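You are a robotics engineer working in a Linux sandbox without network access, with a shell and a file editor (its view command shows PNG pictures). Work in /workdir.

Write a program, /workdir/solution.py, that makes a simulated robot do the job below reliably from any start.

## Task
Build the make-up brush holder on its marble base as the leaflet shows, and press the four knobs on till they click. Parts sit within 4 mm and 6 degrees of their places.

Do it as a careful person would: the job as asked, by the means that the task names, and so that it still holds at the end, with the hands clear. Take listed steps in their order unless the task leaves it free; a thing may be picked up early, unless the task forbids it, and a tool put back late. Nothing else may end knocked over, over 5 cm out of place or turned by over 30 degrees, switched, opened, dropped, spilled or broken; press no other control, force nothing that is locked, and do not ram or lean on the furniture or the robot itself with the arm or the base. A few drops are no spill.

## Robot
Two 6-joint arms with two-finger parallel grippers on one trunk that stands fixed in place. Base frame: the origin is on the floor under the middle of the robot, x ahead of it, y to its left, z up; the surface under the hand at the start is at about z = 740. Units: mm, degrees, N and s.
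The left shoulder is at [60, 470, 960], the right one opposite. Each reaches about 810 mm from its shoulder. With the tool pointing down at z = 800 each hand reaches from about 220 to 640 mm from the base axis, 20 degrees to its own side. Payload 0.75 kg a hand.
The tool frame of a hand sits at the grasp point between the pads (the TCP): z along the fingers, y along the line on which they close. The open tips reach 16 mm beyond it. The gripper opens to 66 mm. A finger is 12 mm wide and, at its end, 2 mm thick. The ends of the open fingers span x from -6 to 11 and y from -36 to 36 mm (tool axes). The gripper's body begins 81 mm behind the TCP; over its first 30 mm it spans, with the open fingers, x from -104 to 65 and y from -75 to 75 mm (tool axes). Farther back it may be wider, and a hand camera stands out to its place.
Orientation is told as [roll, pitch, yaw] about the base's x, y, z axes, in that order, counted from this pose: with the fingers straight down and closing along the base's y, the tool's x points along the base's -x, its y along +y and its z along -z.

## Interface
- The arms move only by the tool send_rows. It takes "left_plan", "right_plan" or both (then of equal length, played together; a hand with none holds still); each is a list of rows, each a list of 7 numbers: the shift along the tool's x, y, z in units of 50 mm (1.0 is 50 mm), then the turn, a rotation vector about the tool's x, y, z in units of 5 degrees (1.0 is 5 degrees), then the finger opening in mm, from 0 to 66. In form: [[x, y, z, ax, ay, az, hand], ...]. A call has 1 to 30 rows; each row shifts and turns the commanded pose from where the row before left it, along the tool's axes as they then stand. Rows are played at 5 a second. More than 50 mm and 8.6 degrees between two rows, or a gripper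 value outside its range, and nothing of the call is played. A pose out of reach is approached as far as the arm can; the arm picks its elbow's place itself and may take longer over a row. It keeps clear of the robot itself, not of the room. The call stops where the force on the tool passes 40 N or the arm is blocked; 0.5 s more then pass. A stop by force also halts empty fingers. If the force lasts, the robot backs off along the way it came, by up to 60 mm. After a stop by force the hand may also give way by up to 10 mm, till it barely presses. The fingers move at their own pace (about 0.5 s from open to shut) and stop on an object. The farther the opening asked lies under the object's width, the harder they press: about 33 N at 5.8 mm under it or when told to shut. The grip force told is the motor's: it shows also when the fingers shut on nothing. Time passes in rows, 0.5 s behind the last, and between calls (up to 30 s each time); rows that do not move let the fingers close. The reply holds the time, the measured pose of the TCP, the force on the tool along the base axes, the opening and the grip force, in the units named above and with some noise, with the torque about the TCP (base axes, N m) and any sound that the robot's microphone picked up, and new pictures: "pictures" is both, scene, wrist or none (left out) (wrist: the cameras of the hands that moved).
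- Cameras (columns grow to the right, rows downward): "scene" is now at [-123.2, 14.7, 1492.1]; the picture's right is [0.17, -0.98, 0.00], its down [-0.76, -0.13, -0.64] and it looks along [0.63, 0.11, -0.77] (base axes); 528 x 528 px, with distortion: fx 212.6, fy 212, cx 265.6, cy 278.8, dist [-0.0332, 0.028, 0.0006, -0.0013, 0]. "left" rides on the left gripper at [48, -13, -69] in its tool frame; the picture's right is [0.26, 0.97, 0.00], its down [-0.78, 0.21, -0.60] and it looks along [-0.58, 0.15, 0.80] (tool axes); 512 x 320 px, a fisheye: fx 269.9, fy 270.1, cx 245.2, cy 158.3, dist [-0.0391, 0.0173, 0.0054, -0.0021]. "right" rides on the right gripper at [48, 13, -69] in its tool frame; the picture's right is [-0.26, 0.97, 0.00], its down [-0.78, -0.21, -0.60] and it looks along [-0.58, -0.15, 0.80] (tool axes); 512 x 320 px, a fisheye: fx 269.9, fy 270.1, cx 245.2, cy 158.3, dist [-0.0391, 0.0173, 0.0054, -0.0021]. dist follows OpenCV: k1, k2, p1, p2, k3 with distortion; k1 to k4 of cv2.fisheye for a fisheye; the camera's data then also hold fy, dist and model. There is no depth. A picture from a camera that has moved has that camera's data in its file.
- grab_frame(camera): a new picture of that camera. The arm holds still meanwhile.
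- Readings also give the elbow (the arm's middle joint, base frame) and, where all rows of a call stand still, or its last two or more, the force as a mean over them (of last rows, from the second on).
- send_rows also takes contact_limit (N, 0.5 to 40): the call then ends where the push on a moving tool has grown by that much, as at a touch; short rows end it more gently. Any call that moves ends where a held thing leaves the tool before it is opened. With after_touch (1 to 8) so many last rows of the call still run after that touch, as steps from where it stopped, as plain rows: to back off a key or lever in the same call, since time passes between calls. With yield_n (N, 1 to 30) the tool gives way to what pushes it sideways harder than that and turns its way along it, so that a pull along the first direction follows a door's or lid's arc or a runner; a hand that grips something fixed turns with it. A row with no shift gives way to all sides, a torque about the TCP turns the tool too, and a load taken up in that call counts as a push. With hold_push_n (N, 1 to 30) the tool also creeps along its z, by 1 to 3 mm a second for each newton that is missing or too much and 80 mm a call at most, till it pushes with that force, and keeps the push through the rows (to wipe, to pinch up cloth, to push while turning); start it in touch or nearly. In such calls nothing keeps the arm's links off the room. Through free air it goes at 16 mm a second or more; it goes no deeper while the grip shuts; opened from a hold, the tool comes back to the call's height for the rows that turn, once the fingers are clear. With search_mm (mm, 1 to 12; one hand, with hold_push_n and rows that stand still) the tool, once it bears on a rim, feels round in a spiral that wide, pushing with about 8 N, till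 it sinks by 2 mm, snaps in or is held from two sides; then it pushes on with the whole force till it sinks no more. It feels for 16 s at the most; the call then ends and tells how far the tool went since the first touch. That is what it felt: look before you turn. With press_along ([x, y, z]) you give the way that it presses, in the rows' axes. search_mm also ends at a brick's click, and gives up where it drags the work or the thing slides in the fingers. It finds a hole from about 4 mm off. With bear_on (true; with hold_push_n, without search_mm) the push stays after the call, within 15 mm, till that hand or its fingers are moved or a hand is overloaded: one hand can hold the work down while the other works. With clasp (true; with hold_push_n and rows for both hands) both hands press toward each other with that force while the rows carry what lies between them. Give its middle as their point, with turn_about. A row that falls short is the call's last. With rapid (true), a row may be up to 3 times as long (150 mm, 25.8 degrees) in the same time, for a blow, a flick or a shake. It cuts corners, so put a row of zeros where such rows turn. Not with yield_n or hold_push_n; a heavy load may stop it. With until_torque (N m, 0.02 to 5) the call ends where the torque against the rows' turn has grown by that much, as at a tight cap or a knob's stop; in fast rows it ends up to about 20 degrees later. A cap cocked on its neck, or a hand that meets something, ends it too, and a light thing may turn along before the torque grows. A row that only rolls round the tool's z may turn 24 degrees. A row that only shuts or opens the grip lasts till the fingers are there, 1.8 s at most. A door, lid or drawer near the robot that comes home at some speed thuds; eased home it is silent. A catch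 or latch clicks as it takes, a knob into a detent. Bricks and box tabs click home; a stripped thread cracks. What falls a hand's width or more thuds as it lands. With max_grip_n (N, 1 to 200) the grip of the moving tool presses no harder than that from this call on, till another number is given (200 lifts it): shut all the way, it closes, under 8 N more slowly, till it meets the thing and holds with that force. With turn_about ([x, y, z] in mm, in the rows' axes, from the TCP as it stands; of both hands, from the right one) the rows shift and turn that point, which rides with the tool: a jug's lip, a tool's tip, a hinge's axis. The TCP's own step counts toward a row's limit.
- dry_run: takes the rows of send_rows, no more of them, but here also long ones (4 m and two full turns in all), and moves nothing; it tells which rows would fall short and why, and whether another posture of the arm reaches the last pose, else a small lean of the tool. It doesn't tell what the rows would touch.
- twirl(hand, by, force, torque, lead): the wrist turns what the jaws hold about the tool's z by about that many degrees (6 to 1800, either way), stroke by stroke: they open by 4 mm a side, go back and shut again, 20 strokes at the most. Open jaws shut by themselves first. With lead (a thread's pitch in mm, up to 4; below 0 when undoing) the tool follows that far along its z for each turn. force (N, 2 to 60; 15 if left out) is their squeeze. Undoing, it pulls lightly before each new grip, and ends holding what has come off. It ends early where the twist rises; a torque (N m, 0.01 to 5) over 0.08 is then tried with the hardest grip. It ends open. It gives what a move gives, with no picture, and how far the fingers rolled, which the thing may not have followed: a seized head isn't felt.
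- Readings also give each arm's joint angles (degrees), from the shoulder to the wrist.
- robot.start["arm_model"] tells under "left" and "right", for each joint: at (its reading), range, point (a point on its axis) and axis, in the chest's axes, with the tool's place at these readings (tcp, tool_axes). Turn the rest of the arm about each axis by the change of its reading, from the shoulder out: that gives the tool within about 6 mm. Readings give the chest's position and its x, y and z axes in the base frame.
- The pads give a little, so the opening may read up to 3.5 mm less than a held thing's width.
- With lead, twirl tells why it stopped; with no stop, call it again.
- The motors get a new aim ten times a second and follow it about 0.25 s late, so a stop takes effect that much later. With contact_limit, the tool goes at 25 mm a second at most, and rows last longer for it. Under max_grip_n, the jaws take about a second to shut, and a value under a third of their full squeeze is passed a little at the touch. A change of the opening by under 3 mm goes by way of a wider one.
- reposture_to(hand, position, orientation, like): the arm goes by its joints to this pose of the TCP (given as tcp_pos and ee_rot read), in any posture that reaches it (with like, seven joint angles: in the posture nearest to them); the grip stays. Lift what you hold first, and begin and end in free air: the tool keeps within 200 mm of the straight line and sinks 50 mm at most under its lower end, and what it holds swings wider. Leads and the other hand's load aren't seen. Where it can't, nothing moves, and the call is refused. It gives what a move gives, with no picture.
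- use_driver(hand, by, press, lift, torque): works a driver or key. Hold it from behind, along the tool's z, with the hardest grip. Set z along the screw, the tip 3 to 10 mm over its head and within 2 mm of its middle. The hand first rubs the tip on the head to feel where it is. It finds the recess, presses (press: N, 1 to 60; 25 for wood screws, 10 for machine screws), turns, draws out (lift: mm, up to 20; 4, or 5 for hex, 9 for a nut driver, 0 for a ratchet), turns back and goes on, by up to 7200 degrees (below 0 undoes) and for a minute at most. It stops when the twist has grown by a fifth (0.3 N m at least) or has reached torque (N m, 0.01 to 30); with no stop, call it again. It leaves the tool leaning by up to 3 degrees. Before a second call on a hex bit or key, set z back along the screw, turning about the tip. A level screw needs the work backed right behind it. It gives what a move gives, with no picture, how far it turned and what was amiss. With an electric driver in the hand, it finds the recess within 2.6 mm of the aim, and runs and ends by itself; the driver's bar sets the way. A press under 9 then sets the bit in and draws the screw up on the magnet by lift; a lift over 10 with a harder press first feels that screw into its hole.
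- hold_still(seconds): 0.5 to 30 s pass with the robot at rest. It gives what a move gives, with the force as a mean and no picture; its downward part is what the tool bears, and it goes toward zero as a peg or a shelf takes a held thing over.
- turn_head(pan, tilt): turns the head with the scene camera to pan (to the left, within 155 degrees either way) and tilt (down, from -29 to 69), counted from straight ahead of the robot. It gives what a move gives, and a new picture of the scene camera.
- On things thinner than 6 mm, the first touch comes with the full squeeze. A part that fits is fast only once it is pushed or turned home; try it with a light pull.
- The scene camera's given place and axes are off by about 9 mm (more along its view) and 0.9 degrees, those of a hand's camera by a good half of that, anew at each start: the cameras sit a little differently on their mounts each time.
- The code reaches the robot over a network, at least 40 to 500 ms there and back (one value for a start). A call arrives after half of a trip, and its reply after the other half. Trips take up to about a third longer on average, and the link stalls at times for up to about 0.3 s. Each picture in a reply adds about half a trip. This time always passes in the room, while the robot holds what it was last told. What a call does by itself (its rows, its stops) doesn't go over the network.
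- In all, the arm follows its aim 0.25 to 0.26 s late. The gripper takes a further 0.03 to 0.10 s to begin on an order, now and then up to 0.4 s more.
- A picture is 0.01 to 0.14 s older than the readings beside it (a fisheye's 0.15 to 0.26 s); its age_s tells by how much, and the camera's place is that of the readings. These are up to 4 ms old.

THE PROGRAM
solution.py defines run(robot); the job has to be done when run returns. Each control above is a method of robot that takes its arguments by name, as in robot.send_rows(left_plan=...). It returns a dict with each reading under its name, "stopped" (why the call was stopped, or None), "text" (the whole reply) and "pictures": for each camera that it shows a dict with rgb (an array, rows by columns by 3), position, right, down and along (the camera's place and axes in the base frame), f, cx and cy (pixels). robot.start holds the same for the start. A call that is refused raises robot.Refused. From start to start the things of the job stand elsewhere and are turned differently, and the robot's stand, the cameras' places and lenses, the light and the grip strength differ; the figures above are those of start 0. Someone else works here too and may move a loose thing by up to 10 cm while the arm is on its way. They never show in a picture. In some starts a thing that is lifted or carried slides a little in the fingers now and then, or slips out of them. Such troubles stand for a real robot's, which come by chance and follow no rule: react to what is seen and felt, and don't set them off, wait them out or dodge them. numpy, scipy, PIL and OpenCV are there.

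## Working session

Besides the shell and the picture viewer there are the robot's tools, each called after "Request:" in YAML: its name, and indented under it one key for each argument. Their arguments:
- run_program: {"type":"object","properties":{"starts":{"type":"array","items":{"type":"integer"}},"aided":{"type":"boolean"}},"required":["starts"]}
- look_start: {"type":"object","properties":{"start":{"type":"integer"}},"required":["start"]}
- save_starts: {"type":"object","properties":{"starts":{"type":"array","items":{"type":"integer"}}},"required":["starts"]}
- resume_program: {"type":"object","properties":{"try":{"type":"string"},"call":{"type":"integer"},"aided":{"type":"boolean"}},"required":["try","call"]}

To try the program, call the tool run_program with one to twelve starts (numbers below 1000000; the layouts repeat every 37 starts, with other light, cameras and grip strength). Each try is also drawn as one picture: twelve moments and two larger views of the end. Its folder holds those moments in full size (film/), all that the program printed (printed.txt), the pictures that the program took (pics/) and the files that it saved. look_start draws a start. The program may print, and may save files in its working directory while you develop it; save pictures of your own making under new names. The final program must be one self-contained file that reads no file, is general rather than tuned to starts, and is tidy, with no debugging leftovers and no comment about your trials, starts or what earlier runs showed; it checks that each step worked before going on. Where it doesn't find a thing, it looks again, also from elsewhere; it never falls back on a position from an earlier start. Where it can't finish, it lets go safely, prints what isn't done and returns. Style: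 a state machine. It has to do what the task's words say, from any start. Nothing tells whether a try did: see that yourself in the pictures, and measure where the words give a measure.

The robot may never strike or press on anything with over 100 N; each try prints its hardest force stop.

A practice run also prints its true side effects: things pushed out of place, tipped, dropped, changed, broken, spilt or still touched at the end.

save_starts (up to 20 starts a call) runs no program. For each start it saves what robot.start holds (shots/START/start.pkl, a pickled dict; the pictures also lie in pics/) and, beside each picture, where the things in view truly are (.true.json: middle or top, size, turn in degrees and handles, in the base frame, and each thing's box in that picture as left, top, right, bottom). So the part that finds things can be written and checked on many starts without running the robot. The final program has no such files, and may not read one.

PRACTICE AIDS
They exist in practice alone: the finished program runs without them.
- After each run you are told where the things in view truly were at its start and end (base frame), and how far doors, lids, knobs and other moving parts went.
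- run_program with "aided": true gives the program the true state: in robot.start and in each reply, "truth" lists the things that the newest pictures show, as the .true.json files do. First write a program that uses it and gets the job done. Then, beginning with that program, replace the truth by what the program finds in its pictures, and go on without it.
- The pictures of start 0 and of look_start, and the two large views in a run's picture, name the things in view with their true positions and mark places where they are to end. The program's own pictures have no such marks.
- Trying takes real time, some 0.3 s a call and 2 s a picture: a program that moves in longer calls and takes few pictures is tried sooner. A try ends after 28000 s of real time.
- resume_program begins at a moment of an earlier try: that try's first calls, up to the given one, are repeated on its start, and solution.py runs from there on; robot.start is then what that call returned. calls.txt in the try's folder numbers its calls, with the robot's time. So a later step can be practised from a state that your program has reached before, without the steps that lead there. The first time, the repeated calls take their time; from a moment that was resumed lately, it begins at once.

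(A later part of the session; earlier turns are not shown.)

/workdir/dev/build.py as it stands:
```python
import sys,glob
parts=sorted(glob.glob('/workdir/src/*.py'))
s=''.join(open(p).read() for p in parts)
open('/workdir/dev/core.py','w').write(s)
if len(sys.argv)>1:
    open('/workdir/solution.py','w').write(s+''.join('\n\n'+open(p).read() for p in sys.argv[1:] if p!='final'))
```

```bash
cd /workdir && python tmp/lint.py; python dev/build.py final && python -c "import solution; print('ok')" && diff /tmp/solution_final_038.py solution.py | grep '^>' | cut -c1-130; cp solution.py /tmp/solution_final_040.py; cp -r src /tmp/src_040
```

```text
ok
> # Lines that may be the table's near edge: x at y = 0, and slope.
> BRINKS = np.array(list(itertools.product(np.arange(165, 322, 3.0), np.linspace(-0.06, 0.06, 9))))
>         logs = self.logs = np.log(cv2.GaussianBlur(view.image, (0, 0), 0.7) + 6)
>     def brinks(self):
>         """For each line, at how many points the wood ends in something darker or greyer, and how many show."""
>         y = np.arange(-450, 560, 12.0)
>         points = np.stack(np.broadcast_arrays(BRINKS[:, :1] + BRINKS[:, 1:] * y, y, TABLE_Z), -1)
>         inner, outer = points + (7, 0, 0), points - (7, 0, 0)
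>         wood, seen = self.read(inner, WOOD)
>         seen &= self.read(outer, WOOD)[1]
>         step = sample(self.logs, self.view.pixels(inner)) - sample(self.logs, self.view.pixels(outer))
>         return np.array([(ramp(step @ (3, 0, -2), 0.1, 0.35) * wood * seen).sum(1), seen.sum(1)])
> 
> def jut(half, yaw):
>     """How far the corner of a turned square stands out along x."""
>     return half * (abs(np.cos(yaw * RAD)) + abs(np.sin(yaw * RAD)))
> 
> 
>     terms = [np.maximum(216 - places[:, 0] + jut(PITCH, places[:, 2]), 0) / 7]
> def outline_of(points):
>     return cv2.convexHull(points.astype(np.float32))[:, 0].astype(float) if len(points) else points
> 
> 
>     cost[slight | (inset_in(table, places[:, :2]) < np.maximum(72, jut(BASE_HALF, places[:, 2])))] = np.inf
>         self.bare, self.table, self.brinks = np.zeros((0, 2)), np.zeros((0, 2)), np.zeros((2, len(BRINKS)))
>         self.leaflet_score, self.misses, self.vain_eyes = 0.5, [], []
>     def free_places(self, kind):
>         """Where on the base parts of this sort are still to go."""
>         places = square(PITCH, 0, (0 if kind is PANE else PITCH,)) if len(self.of(kind)) > 1 else np.zeros((1, 3))
>         return [place for place in places if all(norm(part.seat[:2, 3] - place[:2]) > 9 for part in self.built(kind))]
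> 
>     def vacancy(self, kind, place):
>         """The seat at a place (as poses in the base's frame), its mates and the points to watch."""
>         self.note_table(colours)
>     def note_table(self, colours):
>         """Widens the table's outline by the wood in a picture, but not past its edge: the floor may look like it."""
>         self.bare, self.brinks = outline_of(np.r_[self.bare, colours.table()]), self.brinks + colours.brinks()
>         near, slope = BRINKS[np.argmax(BRINKS[:, 0] * self.brinks[0] / (self.brinks[1] + 20))]  # rather the inner one
>         x, y = self.bare.T
>         self.table = outline_of(np.c_[np.maximum(x, near + slope * y), y])
> 
>     def plan_for(self, part, hand, place):
>         """The score and grasp with which the hand takes the part to a place, and what is known of that seat."""
>         seats, mates, sights = self.vacancy(part.kind, place)
>         score, grasp, index = plan_move(hand, part, [self.base.pose() @ seat for seat in seats])
>         return score, part, hand, grasp, seats[index or 0], mates, sights
> 
>     def with_sequel(self, plan):
>         """A post's plan with the scores of the later posts added, since it may bar the sockets behind it."""
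>         score, post, _, grasp, seat, *_ = plan
>         before = post.parent, post.local
>         post.parent, post.local, post.seat = self.base, seat, seat
>         if grasp is not None and self.loose(POST):
>             score += max(self.best_plan(self.loose(POST)[0])[0], -200)
>         post.parent, post.local, post.seat = *before, None
>         return score, *plan[1:]
> 
>         """The plan of the hand that suits the part best. Each fills the seat farthest from it, if that works out."""
>         hands, places = self.rig.hands, self.free_places(part.kind)
>         far = [max(places, key=lambda place: norm(apply(self.base.pose(), place) - hand.chain.shoulder))
>                for hand in hands]
>         plans = [self.plan_for(part, hand, place) for hand, place in zip(hands, far)]
>         if part.kind is POST:
>             plans = [self.with_sequel(plan) for plan in plans]
>             if max(plan[0] for plan in plans) < -100:
>                 others = [self.with_sequel(self.plan_for(part, hand, place)) for hand, place in zip(hands, far[::-1])]
>                 plans += [plan for plan in others if plan[0] > -100]
```

Request:
run_program:
  starts: [1126,1128,1134,1135,1136,1137,1138,1139,1140,1141,1143,1144]

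```text
start 1126: the program ran to its end; ended at 817 s after 549 calls; force stops 0; side effects: none; picture: runs/040_start1126/film.png
truly, at the start (base frame, mm): marble base middle [414.0, 182.0, 748.0], turned 54.0 degrees; pink pane middle [484.0, 516.0, 795.0], turned -10.0 degrees; pink pane middle [478.0, 477.0, 795.0], turned -10.0 degrees; pink pane middle [471.0, 437.0, 795.0], turned -10.0 degrees; pink pane middle [464.0, 398.0, 795.0], turned -10.0 degrees; white divider middle [457.0, 359.0, 793.0], turned -10.0 degrees; teal divider middle [450.0, 319.0, 793.0], turned -10.0 degrees; grooved post middle [507.0, 17.0, 808.0], turned -90.0 degrees; grooved post middle [507.0, -39.0, 808.0], turned -90.0 degrees; grooved post middle [507.0, -95.0, 808.0], turned -90.0 degrees; grooved post middle [508.0, -151.0, 808.0], turned -90.0 degrees; top frame middle [407.0, -13.0, 764.0], turned -90.0 degrees; pearl knob middle [552.0, 237.0, 749.0], turned 135.0 degrees; pearl knob middle [564.0, -4.0, 749.0], turned 148.0 degrees; pearl knob middle [294.0, 86.0, 749.0], turned 30.0 degrees; pearl knob middle [452.0, -231.0, 749.0], turned 152.0 degrees
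truly, at the end (base frame, mm): marble base middle [318.0, 145.0, 748.0], turned 75.0 degrees; pink pane middle [275.0, 156.0, 799.0], turned -105.0 degrees; pink pane middle [329.0, 188.0, 799.0], turned -14.0 degrees; pink pane middle [307.0, 102.0, 799.0], turned -15.0 degrees; pink pane middle [360.0, 134.0, 799.0], turned -104.0 degrees; white divider middle [318.0, 145.0, 793.0], turned -15.0 degrees; teal divider middle [318.0, 145.0, 793.0], turned 75.0 degrees; grooved post middle [371.0, 177.0, 801.0], turned -14.0 degrees; grooved post middle [286.0, 199.0, 801.0], turned -15.0 degrees; grooved post middle [349.0, 92.0, 801.0], turned -15.0 degrees; grooved post middle [264.0, 114.0, 801.0], turned -15.0 degrees; top frame middle [317.0, 146.0, 844.0], turned -15.0 degrees; pearl knob middle [264.0, 114.0, 856.0], turned -99.0 degrees; pearl knob middle [286.0, 199.0, 856.0], turned 115.0 degrees; pearl knob middle [349.0, 92.0, 856.0], turned 175.0 degrees; pearl knob middle [371.0, 177.0, 856.0], turned 98.0 degrees
The holder is built.

start 1128: the program ran to its end; ended at 922 s after 572 calls; force stops 0; side effects: none; picture: runs/040_start1128/film.png
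truly, at the start (base frame, mm): marble base middle [557.0, 82.0, 748.0], turned 177.0 degrees; pink pane middle [440.0, 419.0, 795.0], turned -4.0 degrees; pink pane middle [437.0, 379.0, 795.0], turned -4.0 degrees; pink pane middle [435.0, 339.0, 795.0], turned -4.0 degrees; pink pane middle [432.0, 299.0, 795.0], turned -4.0 degrees; white divider middle [429.0, 259.0, 793.0], turned -4.0 degrees; teal divider middle [426.0, 219.0, 793.0], turned -4.0 degrees; grooved post middle [483.0, -70.0, 808.0], turned -83.0 degrees; grooved post middle [490.0, -126.0, 808.0], turned -83.0 degrees; grooved post middle [498.0, -181.0, 808.0], turned -83.0 degrees; grooved post middle [505.0, -237.0, 808.0], turned -83.0 degrees; top frame middle [388.0, -112.0, 764.0], turned -83.0 degrees; pearl knob middle [304.0, -336.0, 749.0], turned -169.0 degrees; pearl knob middle [457.0, -187.0, 758.0], turned 118.0 degrees; pearl knob middle [565.0, -439.0, 749.0], turned -27.0 degrees; pearl knob middle [393.0, -222.0, 758.0], turned 159.0 degrees
truly, at the end (base frame, mm): marble base middle [343.0, 39.0, 748.0], turned 180.0 degrees; pink pane middle [344.0, 83.0, 799.0], turned -1.0 degrees; pink pane middle [299.0, 39.0, 799.0], turned -90.0 degrees; pink pane middle [387.0, 39.0, 799.0], turned -90.0 degrees; pink pane middle [343.0, -5.0, 799.0], turned -1.0 degrees; white divider middle [343.0, 38.0, 793.0], turned -91.0 degrees; teal divider middle [343.0, 38.0, 793.0], turned 180.0 degrees; grooved post middle [387.0, 82.0, 801.0], turned 0.0 degrees; grooved post middle [300.0, 83.0, 801.0], turned 0.0 degrees; grooved post middle [387.0, -6.0, 801.0], turned 90.0 degrees; grooved post middle [299.0, -5.0, 801.0], turned 0.0 degrees; top frame middle [343.0, 38.0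, 844.0], turned 0.0 degrees; pearl knob middle [387.0, -6.0, 856.0], turned 81.0 degrees; pearl knob middle [387.0, 82.0, 856.0], turned -132.0 degrees; pearl knob middle [299.0, -5.0, 856.0], turned 43.0 degrees; pearl knob middle [300.0, 83.0, 856.0], turned -92.0 degrees
The holder is built.

start 1134: the program ran to its end; ended at 983 s after 578 calls; force stops 0; side effects: none; picture: runs/040_start1134/film.png
truly, at the start (base frame, mm): marble base middle [372.0, 59.0, 748.0], turned -35.0 degrees; pink pane middle [511.0, 402.0, 795.0], turned -14.0 degrees; pink pane middle [501.0, 363.0, 795.0], turned -14.0 degrees; pink pane middle [491.0, 324.0, 795.0], turned -14.0 degrees; pink pane middle [481.0, 285.0, 795.0], turned -14.0 degrees; white divider middle [472.0, 247.0, 793.0], turned -14.0 degrees; teal divider middle [462.0, 208.0, 793.0], turned -14.0 degrees; grooved post middle [533.0, -109.0, 808.0], turned -97.0 degrees; grooved post middle [526.0, -165.0, 808.0], turned -97.0 degrees; grooved post middle [519.0, -220.0, 808.0], turned -97.0 degrees; grooved post middle [512.0, -276.0, 808.0], turned -97.0 degrees; top frame middle [430.0, -125.0, 764.0], turned -97.0 degrees; pearl knob middle [393.0, -281.0, 758.0], turned 178.0 degrees; pearl knob middle [661.0, -251.0, 749.0], turned 164.0 degrees; pearl knob middle [600.0, 128.0, 749.0], turned 156.0 degrees; pane board middle [486.0, 303.0, 752.0], turned -104.0 degrees
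truly, at the end (base frame, mm): marble base middle [372.0, 59.0, 748.0], turned -35.0 degrees; pink pane middle [336.0, 84.0, 799.0], turned -125.0 degrees; pink pane middle [397.0, 94.0, 799.0], turned -36.0 degrees; pink pane middle [346.0, 23.0, 799.0], turned -36.0 degrees; pink pane middle [408.0, 33.0, 799.0], turned -125.0 degrees; white divider middle [372.0, 58.0, 793.0], turned -35.0 degrees; teal divider middle [372.0, 58.0, 793.0], turned 55.0 degrees; grooved post middle [361.0, 120.0, 801.0], turned -35.0 degrees; grooved post middle [433.0, 69.0, 801.0], turned -36.0 degrees; grooved post middle [310.0, 48.0, 801.0], turned -36.0 degrees; grooved post middle [382.0, -3.0, 801.0], turned -125.0 degrees; top frame middle [371.0, 58.0, 844.0], turned -125.0 degrees; pearl knob middle [361.0, 120.0, 856.0], turned -86.0 degrees; pearl knob middle [310.0, 48.0, 856.0], turned 141.0 degrees; pearl knob middle [433.0, 69.0, 856.0], turned -112.0 degrees; pearl knob middle [382.0, -3.0, 856.0], turned 159.0 degrees
The holder is built.

start 1135: the program ran to its end; ended at 916 s after 616 calls; force stops 0; side effects: none; picture: runs/040_start1135/film.png
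truly, at the start (base frame, mm): marble base middle [465.0, 90.0, 748.0], turned -99.0 degrees; pink pane middle [493.0, 422.0, 795.0], turned 3.0 degrees; pink pane middle [495.0, 382.0, 795.0], turned 3.0 degrees; pink pane middle [497.0, 342.0, 795.0], turned 3.0 degrees; pink pane middle [499.0, 302.0, 795.0], turned 3.0 degrees; white divider middle [500.0, 262.0, 793.0], turned 3.0 degrees; teal divider middle [502.0, 222.0, 793.0], turned 3.0 degrees; grooved post middle [535.0, -81.0, 808.0], turned -90.0 degrees; grooved post middle [535.0, -137.0, 808.0], turned -90.0 degrees; grooved post middle [535.0, -193.0, 808.0], turned -90.0 degrees; grooved post middle [535.0, -249.0, 808.0], turned -90.0 degrees; top frame middle [435.0, -110.0, 764.0], turned -90.0 degrees; pearl knob middle [531.0, -13.0, 749.0], turned -104.0 degrees; pearl knob middle [364.0, 71.0, 749.0], turned -84.0 degrees; pearl knob middle [296.0, 82.0, 749.0], turned -179.0 degrees; pearl knob middle [598.0, -317.0, 749.0], turned -64.0 degrees
truly, at the end (base frame, mm): marble base middle [347.0, 55.0, 748.0], turned -98.0 degrees; pink pane middle [353.0, 98.0, 799.0], turned -9.0 degrees; pink pane middle [303.0, 62.0, 799.0], turned -98.0 degrees; pink pane middle [390.0, 48.0, 799.0], turned -98.0 degrees; pink pane middle [341.0, 11.0, 799.0], turned -9.0 degrees; white divider middle [347.0, 55.0, 793.0], turned -98.0 degrees; teal divider middle [347.0, 55.0, 793.0], turned 172.0 degrees; grooved post middle [397.0, 92.0, 801.0], turned -8.0 degrees; grooved post middle [309.0, 105.0, 801.0], turned -8.0 degrees; grooved post middle [384.0, 5.0, 801.0], turned -8.0 degrees; grooved post middle [297.0, 17.0, 801.0], turned -98.0 degrees; top frame middle [347.0, 55.0, 844.0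], turned -8.0 degrees; pearl knob middle [397.0, 92.0, 856.0], turned -83.0 degrees; pearl knob middle [309.0, 105.0, 856.0], turned 138.0 degrees; pearl knob middle [384.0, 5.0, 856.0], turned -38.0 degrees; pearl knob middle [297.0, 17.0, 856.0], turned -43.0 degrees
The holder is built.

start 1136: the program ran to its end; ended at 851 s after 561 calls; force stops 0; side effects: none; picture: runs/040_start1136/film.png
truly, at the start (base frame, mm): marble base middle [408.0, 76.0, 748.0], turned -177.0 degrees; pink pane middle [507.0, 397.0, 795.0], turned -21.0 degrees; pink pane middle [493.0, 360.0, 795.0], turned -21.0 degrees; pink pane middle [478.0, 322.0, 795.0], turned -21.0 degrees; pink pane middle [464.0, 285.0, 795.0], turned -21.0 degrees; white divider middle [449.0, 248.0, 793.0], turned -21.0 degrees; teal divider middle [435.0, 211.0, 793.0], turned -21.0 degrees; grooved post middle [585.0, -81.0, 808.0], turned -90.0 degrees; grooved post middle [585.0, -137.0, 808.0], turned -90.0 degrees; grooved post middle [585.0, -193.0, 808.0], turned -90.0 degrees; grooved post middle [585.0, -249.0, 808.0], turned -90.0 degrees; top frame middle [485.0, -110.0, 764.0], turned -90.0 degrees; pearl knob middle [489.0, -188.0, 758.0], turned -179.0 degrees; pearl knob middle [578.0, -346.0, 749.0], turned 155.0 degrees; pearl knob middle [422.0, -237.0, 758.0], turned 21.0 degrees; pearl knob middle [332.0, -133.0, 749.0], turned -139.0 degrees
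truly, at the end (base frame, mm): marble base middle [368.0, 48.0, 748.0], turned 170.0 degrees; pink pane middle [325.0, 55.0, 799.0], turned -100.0 degrees; pink pane middle [376.0, 91.0, 799.0], turned -10.0 degrees; pink pane middle [362.0, 4.0, 799.0], turned -10.0 degrees; pink pane middle [412.0, 41.0, 799.0], turned -99.0 degrees; white divider middle [368.0, 48.0, 793.0], turned -9.0 degrees; teal divider middle [369.0, 47.0, 793.0], turned 81.0 degrees; grooved post middle [419.0, 84.0, 801.0], turned -9.0 degrees; grooved post middle [332.0, 99.0, 801.0], turned -9.0 degrees; grooved post middle [405.0, -3.0, 801.0], turned -9.0 degrees; grooved post middle [318.0, 12.0, 801.0], turned -99.0 degrees; top frame middle [368.0, 47.0, 844.0], turned -10.0 degrees; pearl knob middle [419.0, 84.0, 856.0], turned 152.0 degrees; pearl knob middle [318.0, 12.0, 856.0], turned 45.0 degrees; pearl knob middle [332.0, 99.0, 856.0], turned -7.0 degrees; pearl knob middle [405.0, -3.0, 856.0], turned -129.0 degrees
The holder is built.

start 1137: the program ran to its end; ended at 965 s after 549 calls; force stops 0; side effects: none; picture: runs/040_start1137/film.png
truly, at the start (base frame, mm): marble base middle [519.0, 118.0, 748.0], turned -91.0 degrees; pink pane middle [480.0, 459.0, 795.0], turned -6.0 degrees; pink pane middle [476.0, 419.0, 795.0], turned -6.0 degrees; pink pane middle [471.0, 380.0, 795.0], turned -6.0 degrees; pink pane middle [467.0, 340.0, 795.0], turned -6.0 degrees; white divider middle [462.0, 300.0, 793.0], turned -6.0 degrees; teal divider middle [458.0, 261.0, 793.0], turned -6.0 degrees; grooved post middle [430.0, -36.0, 808.0], turned -99.0 degrees; grooved post middle [421.0, -91.0, 808.0], turned -99.0 degrees;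 grooved post middle [412.0, -147.0, 808.0], turned -99.0 degrees; grooved post middle [404.0, -202.0, 808.0], turned -99.0 degrees; top frame middle [327.0, -49.0, 764.0], turned -99.0 degrees; pearl knob middle [302.0, 95.0, 749.0], turned -141.0 degrees; pearl knob middle [568.0, 25.0, 749.0], turned -174.0 degrees; pearl knob middle [653.0, -187.0, 749.0], turned 164.0 degrees; pearl knob middle [530.0, -46.0, 749.0], turned 46.0 degrees
truly, at the end (base frame, mm): marble base middle [286.0, 111.0, 748.0], turned -101.0 degrees; pink pane middle [295.0, 154.0, 799.0], turned -12.0 degrees; pink pane middle [243.0, 120.0, 799.0], turned -101.0 degrees; pink pane middle [329.0, 102.0, 799.0], turned -101.0 degrees; pink pane middle [278.0, 67.0, 799.0], turned -12.0 degrees; white divider middle [286.0, 110.0, 793.0], turned -11.0 degrees; teal divider middle [286.0, 110.0, 793.0], turned 79.0 degrees; grooved post middle [338.0, 145.0, 801.0], turned -11.0 degrees; grooved post middle [251.0, 163.0, 801.0], turned -11.0 degrees; grooved post middle [320.0, 59.0, 801.0], turned -12.0 degrees; grooved post middle [234.0, 76.0, 801.0], turned -101.0 degrees; top frame middle [286.0, 110.0, 844.0], turned -102.0 degrees; pearl knob middle [234.0, 76.0, 856.0], turned -133.0 degrees; pearl knob middle [320.0, 59.0, 856.0], turned -125.0 degrees; pearl knob middle [338.0, 145.0, 856.0], turned -148.0 degrees; pearl knob middle [251.0, 163.0, 856.0], turned 34.0 degrees
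The holder is built.

start 1138: the program ran to its end; ended at 758 s after 536 calls; force stops 0; side effects: none; picture: runs/040_start1138/film.png
truly, at the start (base frame, mm): marble base middle [335.0, 73.0, 748.0], turned 31.0 degrees; pink pane middle [394.0, 416.0, 795.0], turned 14.0 degrees; pink pane middle [404.0, 377.0, 795.0], turned 14.0 degrees; pink pane middle [413.0, 338.0, 795.0], turned 14.0 degrees; pink pane middle [423.0, 300.0, 795.0], turned 14.0 degrees; white divider middle [433.0, 261.0, 793.0], turned 14.0 degrees; teal divider middle [443.0, 222.0, 793.0], turned 14.0 degrees; grooved post middle [535.0, -81.0, 808.0], turned -90.0 degrees; grooved post middle [535.0, -137.0, 808.0], turned -90.0 degrees; grooved post middle [535.0, -193.0, 808.0], turned -90.0 degrees; grooved post middle [535.0, -249.0, 808.0], turned -90.0 degrees; top frame middle [435.0, -110.0, 764.0], turned -90.0 degrees; pearl knob middle [547.0, 77.0, 749.0], turned -161.0 degrees; pearl knob middle [291.0, -55.0, 749.0], turned -10.0 degrees; pearl knob middle [594.0, 101.0, 749.0], turned 137.0 degrees; pearl knob middle [440.0, -330.0, 749.0], turned 59.0 degrees
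truly, at the end (base frame, mm): marble base middle [335.0, 73.0, 748.0], turned 31.0 degrees; pink pane middle [313.0, 111.0, 799.0], turned 31.0 degrees; pink pane middle [298.0, 50.0, 799.0], turned -59.0 degrees; pink pane middle [373.0, 95.0, 799.0], turned -59.0 degrees; pink pane middle [359.0, 36.0, 799.0], turned 31.0 degrees; white divider middle [336.0, 73.0, 793.0], turned -59.0 degrees; teal divider middle [336.0, 73.0, 793.0], turned -149.0 degrees; grooved post middle [350.0, 134.0, 801.0], turned -59.0 degrees; grooved post middle [396.0, 58.0, 801.0], turned -59.0 degrees; grooved post middle [275.0, 88.0, 801.0], turned -59.0 degrees; grooved post middle [321.0, 12.0, 801.0], turned -59.0 degrees; top frame middle [335.0, 73.0, 844.0], turned -149.0 degrees; pearl knob middle [321.0, 12.0, 856.0], turned -150.0 degrees; pearl knob middle [275.0, 88.0, 856.0], turned -18.0 degrees; pearl knob middle [396.0, 58.0, 856.0], turned 69.0 degrees; pearl knob middle [350.0, 134.0, 856.0], turned 11.0 degrees
The holder is built.

start 1139: the program ran to its end; ended at 857 s after 593 calls; force stops 0; side effects: none; picture: runs/040_start1139/film.png
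truly, at the start (base frame, mm): marble base middle [449.0, 114.0, 748.0], turned -169.0 degrees; pink pane middle [507.0, 468.0, 795.0], turned -10.0 degrees; pink pane middle [500.0, 428.0, 795.0], turned -10.0 degrees; pink pane middle [493.0, 389.0, 795.0], turned -10.0 degrees; pink pane middle [486.0, 349.0, 795.0], turned -10.0 degrees; white divider middle [479.0, 310.0, 793.0], turned -10.0 degrees; teal divider middle [472.0, 271.0, 793.0], turned -10.0 degrees; grooved post middle [535.0, -31.0, 808.0], turned -90.0 degrees; grooved post middle [535.0, -87.0, 808.0], turned -90.0 degrees; grooved post middle [535.0, -143.0, 808.0], turned -90.0 degrees; grooved post middle [535.0, -199.0, 808.0], turned -90.0 degrees; top frame middle [435.0, -60.0, 764.0], turned -90.0 degrees; pearl knob middle [685.0, -145.0, 749.0], turned 21.0 degrees; pearl knob middle [597.0, -3.0, 749.0], turned -156.0 degrees; pearl knob middle [320.0, 59.0, 749.0], turned 98.0 degrees; pane board middle [489.0, 368.0, 752.0], turned -100.0 degrees
truly, at the end (base frame, mm): marble base middle [321.0, 83.0, 748.0], turned -176.0 degrees; pink pane middle [318.0, 127.0, 799.0], turned 4.0 degrees; pink pane middle [277.0, 81.0, 799.0], turned -86.0 degrees; pink pane middle [365.0, 86.0, 799.0], turned -86.0 degrees; pink pane middle [325.0, 39.0, 799.0], turned 4.0 degrees; white divider middle [321.0, 83.0, 793.0], turned -86.0 degrees; teal divider middle [322.0, 83.0, 793.0], turned -176.0 degrees; grooved post middle [362.0, 131.0, 801.0], turned 4.0 degrees; grooved post middle [274.0, 124.0, 801.0], turned 4.0 degrees; grooved post middle [369.0, 43.0, 801.0], turned 5.0 degrees; grooved post middle [281.0, 36.0, 801.0], turned -86.0 degrees; top frame middle [321.0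, 83.0, 844.0], turned -86.0 degrees; pearl knob middle [281.0, 36.0, 856.0], turned 56.0 degrees; pearl knob middle [362.0, 131.0, 856.0], turned 65.0 degrees; pearl knob middle [369.0, 43.0, 856.0], turned 129.0 degrees; pearl knob middle [274.0, 124.0, 856.0], turned 126.0 degrees
The holder is built.

start 1140: the program ran to its end; ended at 946 s after 561 calls; force stops 0; side effects: none; picture: runs/040_start1140/film.png
truly, at the start (base frame, mm): marble base middle [321.0, 143.0, 748.0], turned 179.0 degrees; pink pane middle [523.0, 457.0, 795.0], turned 1.0 degrees; pink pane middle [524.0, 417.0, 795.0], turned 1.0 degrees; pink pane middle [524.0, 377.0, 795.0], turned 1.0 degrees; pink pane middle [525.0, 337.0, 795.0], turned 1.0 degrees; white divider middle [526.0, 297.0, 793.0], turned 1.0 degrees; teal divider middle [527.0, 257.0, 793.0], turned 1.0 degrees; grooved post middle [535.0, -31.0, 808.0], turned -90.0 degrees; grooved post middle [535.0, -87.0, 808.0], turned -90.0 degrees; grooved post middle [535.0, -143.0, 808.0], turned -90.0 degrees; grooved post middle [535.0, -199.0, 808.0], turned -90.0 degrees; top frame middle [435.0, -60.0, 764.0], turned -90.0 degrees; pearl knob middle [299.0, -22.0, 749.0], turned 11.0 degrees; pearl knob middle [472.0, 27.0, 749.0], turned -125.0 degrees; pearl knob middle [613.0, -363.0, 749.0], turned 12.0 degrees; pearl knob middle [520.0, 41.0, 749.0], turned -117.0 degrees
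truly, at the end (base frame, mm): marble base middle [314.0, 98.0, 748.0], turned 168.0 degrees; pink pane middle [271.0, 108.0, 799.0], turned -102.0 degrees; pink pane middle [323.0, 141.0, 799.0], turned -12.0 degrees; pink pane middle [305.0, 55.0, 799.0], turned -12.0 degrees; pink pane middle [357.0, 89.0, 799.0], turned -102.0 degrees; white divider middle [314.0, 98.0, 793.0], turned -12.0 degrees; teal divider middle [314.0, 98.0, 793.0], turned 78.0 degrees; grooved post middle [366.0, 132.0, 801.0], turned -12.0 degrees; grooved post middle [280.0, 151.0, 801.0], turned -11.0 degrees; grooved post middle [348.0, 46.0, 801.0], turned -11.0 degrees; grooved post middle [262.0, 64.0, 801.0], turned -12.0 degrees; top frame middle [314.0, 99.0, 844.0], turned -102.0 degrees; pearl knob middle [280.0, 151.0, 856.0], turned -29.0 degrees; pearl knob middle [262.0, 64.0, 856.0], turned -126.0 degrees; pearl knob middle [366.0, 132.0, 856.0], turned 11.0 degrees; pearl knob middle [348.0, 46.0, 856.0], turned 57.0 degrees
The holder is built.

start 1141: the program ran to its end; ended at 785 s after 531 calls; force stops 0; side effects: none; picture: runs/040_start1141/film.png
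truly, at the start (base frame, mm): marble base middle [420.0, 111.0, 748.0], turned 167.0 degrees; pink pane middle [470.0, 462.0, 795.0], turned -20.0 degrees; pink pane middle [456.0, 424.0, 795.0], turned -20.0 degrees; pink pane middle [442.0, 387.0, 795.0], turned -20.0 degrees; pink pane middle [428.0, 349.0, 795.0], turned -20.0 degrees; white divider middle [415.0, 312.0, 793.0], turned -20.0 degrees; teal divider middle [401.0, 274.0, 793.0], turned -20.0 degrees; grooved post middle [485.0, -31.0, 808.0], turned -90.0 degrees; grooved post middle [485.0, -87.0, 808.0], turned -90.0 degrees; grooved post middle [485.0, -143.0, 808.0], turned -90.0 degrees; grooved post middle [485.0, -199.0, 808.0], turned -90.0 degrees; top frame middle [385.0, -60.0, 764.0], turned -90.0 degrees; pearl knob middle [650.0, -342.0, 749.0], turned -134.0 degrees; pearl knob middle [463.0, -316.0, 749.0], turned 91.0 degrees; pearl knob middle [605.0, -65.0, 749.0], turned 174.0 degrees; pearl knob middle [394.0, -342.0, 749.0], turned -148.0 degrees
truly, at the end (base frame, mm): marble base middle [286.0, 103.0, 748.0], turned 162.0 degrees; pink pane middle [245.0, 117.0, 799.0], turned -108.0 degrees; pink pane middle [300.0, 145.0, 799.0], turned -18.0 degrees; pink pane middle [273.0, 61.0, 799.0], turned -18.0 degrees; pink pane middle [328.0, 90.0, 799.0], turned -108.0 degrees; white divider middle [287.0, 103.0, 793.0], turned -18.0 degrees; teal divider middle [286.0, 102.0, 793.0], turned 72.0 degrees; grooved post middle [341.0, 131.0, 801.0], turned -18.0 degrees; grooved post middle [258.0, 158.0, 801.0], turned -18.0 degrees; grooved post middle [314.0, 48.0, 801.0], turned -18.0 degrees; grooved post middle [231.0, 75.0, 801.0], turned -108.0 degrees; top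 frame middle [286.0, 102.0, 844.0], turned -108.0 degrees; pearl knob middle [314.0, 48.0, 856.0], turned -61.0 degrees; pearl knob middle [231.0, 75.0, 856.0], turned 23.0 degrees; pearl knob middle [341.0, 131.0, 856.0], turned -133.0 degrees; pearl knob middle [258.0, 158.0, 856.0], turned -176.0 degrees
The holder is built.

start 1143: the program ran to its end; ended at 907 s after 603 calls; force stops 0; side effects: none; picture: runs/040_start1143/film.png
truly, at the start (base frame, mm): marble base middle [390.0, 122.0, 748.0], turned 153.0 degrees; pink pane middle [478.0, 461.0, 795.0], turned 22.0 degrees; pink pane middle [493.0, 424.0, 795.0], turned 22.0 degrees; pink pane middle [508.0, 387.0, 795.0], turned 22.0 degrees; pink pane middle [523.0, 350.0, 795.0], turned 22.0 degrees; white divider middle [539.0, 314.0, 793.0], turned 22.0 degrees; teal divider middle [554.0, 276.0, 793.0], turned 22.0 degrees; grooved post middle [585.0, -31.0, 808.0], turned -90.0 degrees; grooved post middle [585.0, -87.0, 808.0], turned -90.0 degrees; grooved post middle [585.0, -143.0, 808.0], turned -90.0 degrees; grooved post middle [585.0, -199.0, 808.0], turned -90.0 degrees; top frame middle [485.0, -60.0, 764.0], turned -90.0 degrees; pearl knob middle [353.0, -20.0, 749.0], turned -120.0 degrees; pearl knob middle [442.0, -151.0, 758.0], turned -53.0 degrees; pearl knob middle [531.0, -324.0, 749.0], turned -27.0 degrees; pearl knob middle [347.0, -189.0, 749.0], turned 8.0 degrees
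truly, at the end (base frame, mm): marble base middle [380.0, 96.0, 748.0], turned 151.0 degrees; pink pane middle [341.0, 118.0, 799.0], turned -119.0 degrees; pink pane middle [401.0, 135.0, 799.0], turned -29.0 degrees; pink pane middle [358.0, 58.0, 799.0], turned -29.0 degrees; pink pane middle [418.0, 76.0, 799.0], turned -119.0 degrees; white divider middle [380.0, 96.0, 793.0], turned -29.0 degrees; teal divider middle [379.0, 96.0, 793.0], turned -119.0 degrees; grooved post middle [362.0, 156.0, 801.0], turned -29.0 degrees; grooved post middle [439.0, 114.0, 801.0], turned -29.0 degrees; grooved post middle [320.0, 79.0, 801.0], turned -29.0 degrees; grooved post middle [397.0, 37.0, 801.0], turned -29.0 degrees; top frame middle [380.0, 96.0, 844.0], turned -119.0 degrees; pearl knob middle [320.0, 79.0, 856.0], turned 175.0 degrees; pearl knob middle [362.0, 156.0, 856.0], turned 28.0 degrees; pearl knob middle [439.0, 114.0, 856.0], turned -47.0 degrees; pearl knob middle [397.0, 37.0, 856.0], turned -31.0 degrees
The holder is built.

start 1144: the program crashed; ended at 624 s after 403 calls; force stops 0; side effects: bh frame is still touched; picture: runs/040_start1144/film.png
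truly, at the start (base frame, mm): marble base middle [525.0, 224.0, 748.0], turned 11.0 degrees; pink pane middle [375.0, 570.0, 795.0], turned 4.0 degrees; pink pane middle [378.0, 530.0, 795.0], turned 4.0 degrees; pink pane middle [381.0, 490.0, 795.0], turned 4.0 degrees; pink pane middle [384.0, 451.0, 795.0], turned 4.0 degrees; white divider middle [387.0, 411.0, 793.0], turned 4.0 degrees; teal divider middle [390.0, 371.0, 793.0], turned 4.0 degrees; grooved post middle [485.0, 69.0, 808.0], turned -90.0 degrees; grooved post middle [485.0, 13.0, 808.0], turned -90.0 degrees; grooved post middle [485.0, -43.0, 808.0], turned -90.0 degrees; grooved post middle [485.0, -99.0, 808.0], turned -90.0 degrees; top frame middle [385.0, 40.0, 764.0], turned -90.0 degrees; pearl knob middle [289.0, -152.0, 749.0], turned -130.0 degrees; pearl knob middle [563.0, -198.0, 749.0], turned -86.0 degrees; pearl knob middle [384.0, 223.0, 749.0], turned -114.0 degrees; pearl knob middle [513.0, -273.0, 749.0], turned -63.0 degrees
truly, at the end (base frame, mm): marble base middle [273.0, 200.0, 748.0], turned -14.0 degrees; pink pane middle [230.0, 210.0, 799.0], turned -104.0 degrees; pink pane middle [284.0, 241.0, 799.0], turned -14.0 degrees; pink pane middle [262.0, 156.0, 799.0], turned -14.0 degrees; pink pane middle [316.0, 188.0, 799.0], turned -104.0 degrees; white divider middle [273.0, 199.0, 793.0], turned -14.0 degrees; teal divider middle [273.0, 199.0, 793.0], turned 76.0 degrees; grooved post middle [305.0, 146.0, 801.0], turned -104.0 degrees; grooved post middle [326.0, 231.0, 801.0], turned -104.0 degrees; grooved post middle [219.0, 168.0, 801.0], turned -103.0 degrees; grooved post middle [241.0, 253.0, 801.0], turned -104.0 degrees; top frame middle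 [273.0, 200.0, 871.0], turned -14.0 degrees; pearl knob middle [289.0, -152.0, 749.0], turned -130.0 degrees; pearl knob middle [563.0, -198.0, 749.0], turned -86.0 degrees; pearl knob middle [513.0, -273.0, 749.0], turned -63.0 degrees; post board middle [413.0, -15.0, 751.0], turned -90.0 degrees
Traceback (most recent call last):
  File "solution.py", line 2762, in run
    Build(robot).run()
    ~~~~~~~~~~~~~~~~^^
  File "solution.py", line 2244, in run
    state = state()
  File "solution.py", line 2578, in carry
    f.look(slide=2.0)
    ~~~~~~^^^^^^^^^^^
  File "solution.py", line 1845, in look
    confirm_base(views, self.base)
    ~~~~~~~~~~~~^^^^^^^^^^^^^^^^^^
  File "solution.py", line 1726, in confirm_base
    realign(view, base)
    ~~~~~~~^^^^^^^^^^^^
  File "solution.py", line 1733, in realign
    matches = view.fit([base, *built], need=0.3, least=12) or view.exposed < 12
              ~~~~~~~~^^^^^^^^^^^^^^^^^^^^^^^^^^^^^^^^^^^^
  File "solution.py", line 756, in fit
    _, values, modes = np.linalg.svd(B, full_matrices=False)
                       ~~~~~~~~~~~~~^^^^^^^^^^^^^^^^^^^^^^^^
numpy.linalg.LinAlgError: SVD did not converge
```

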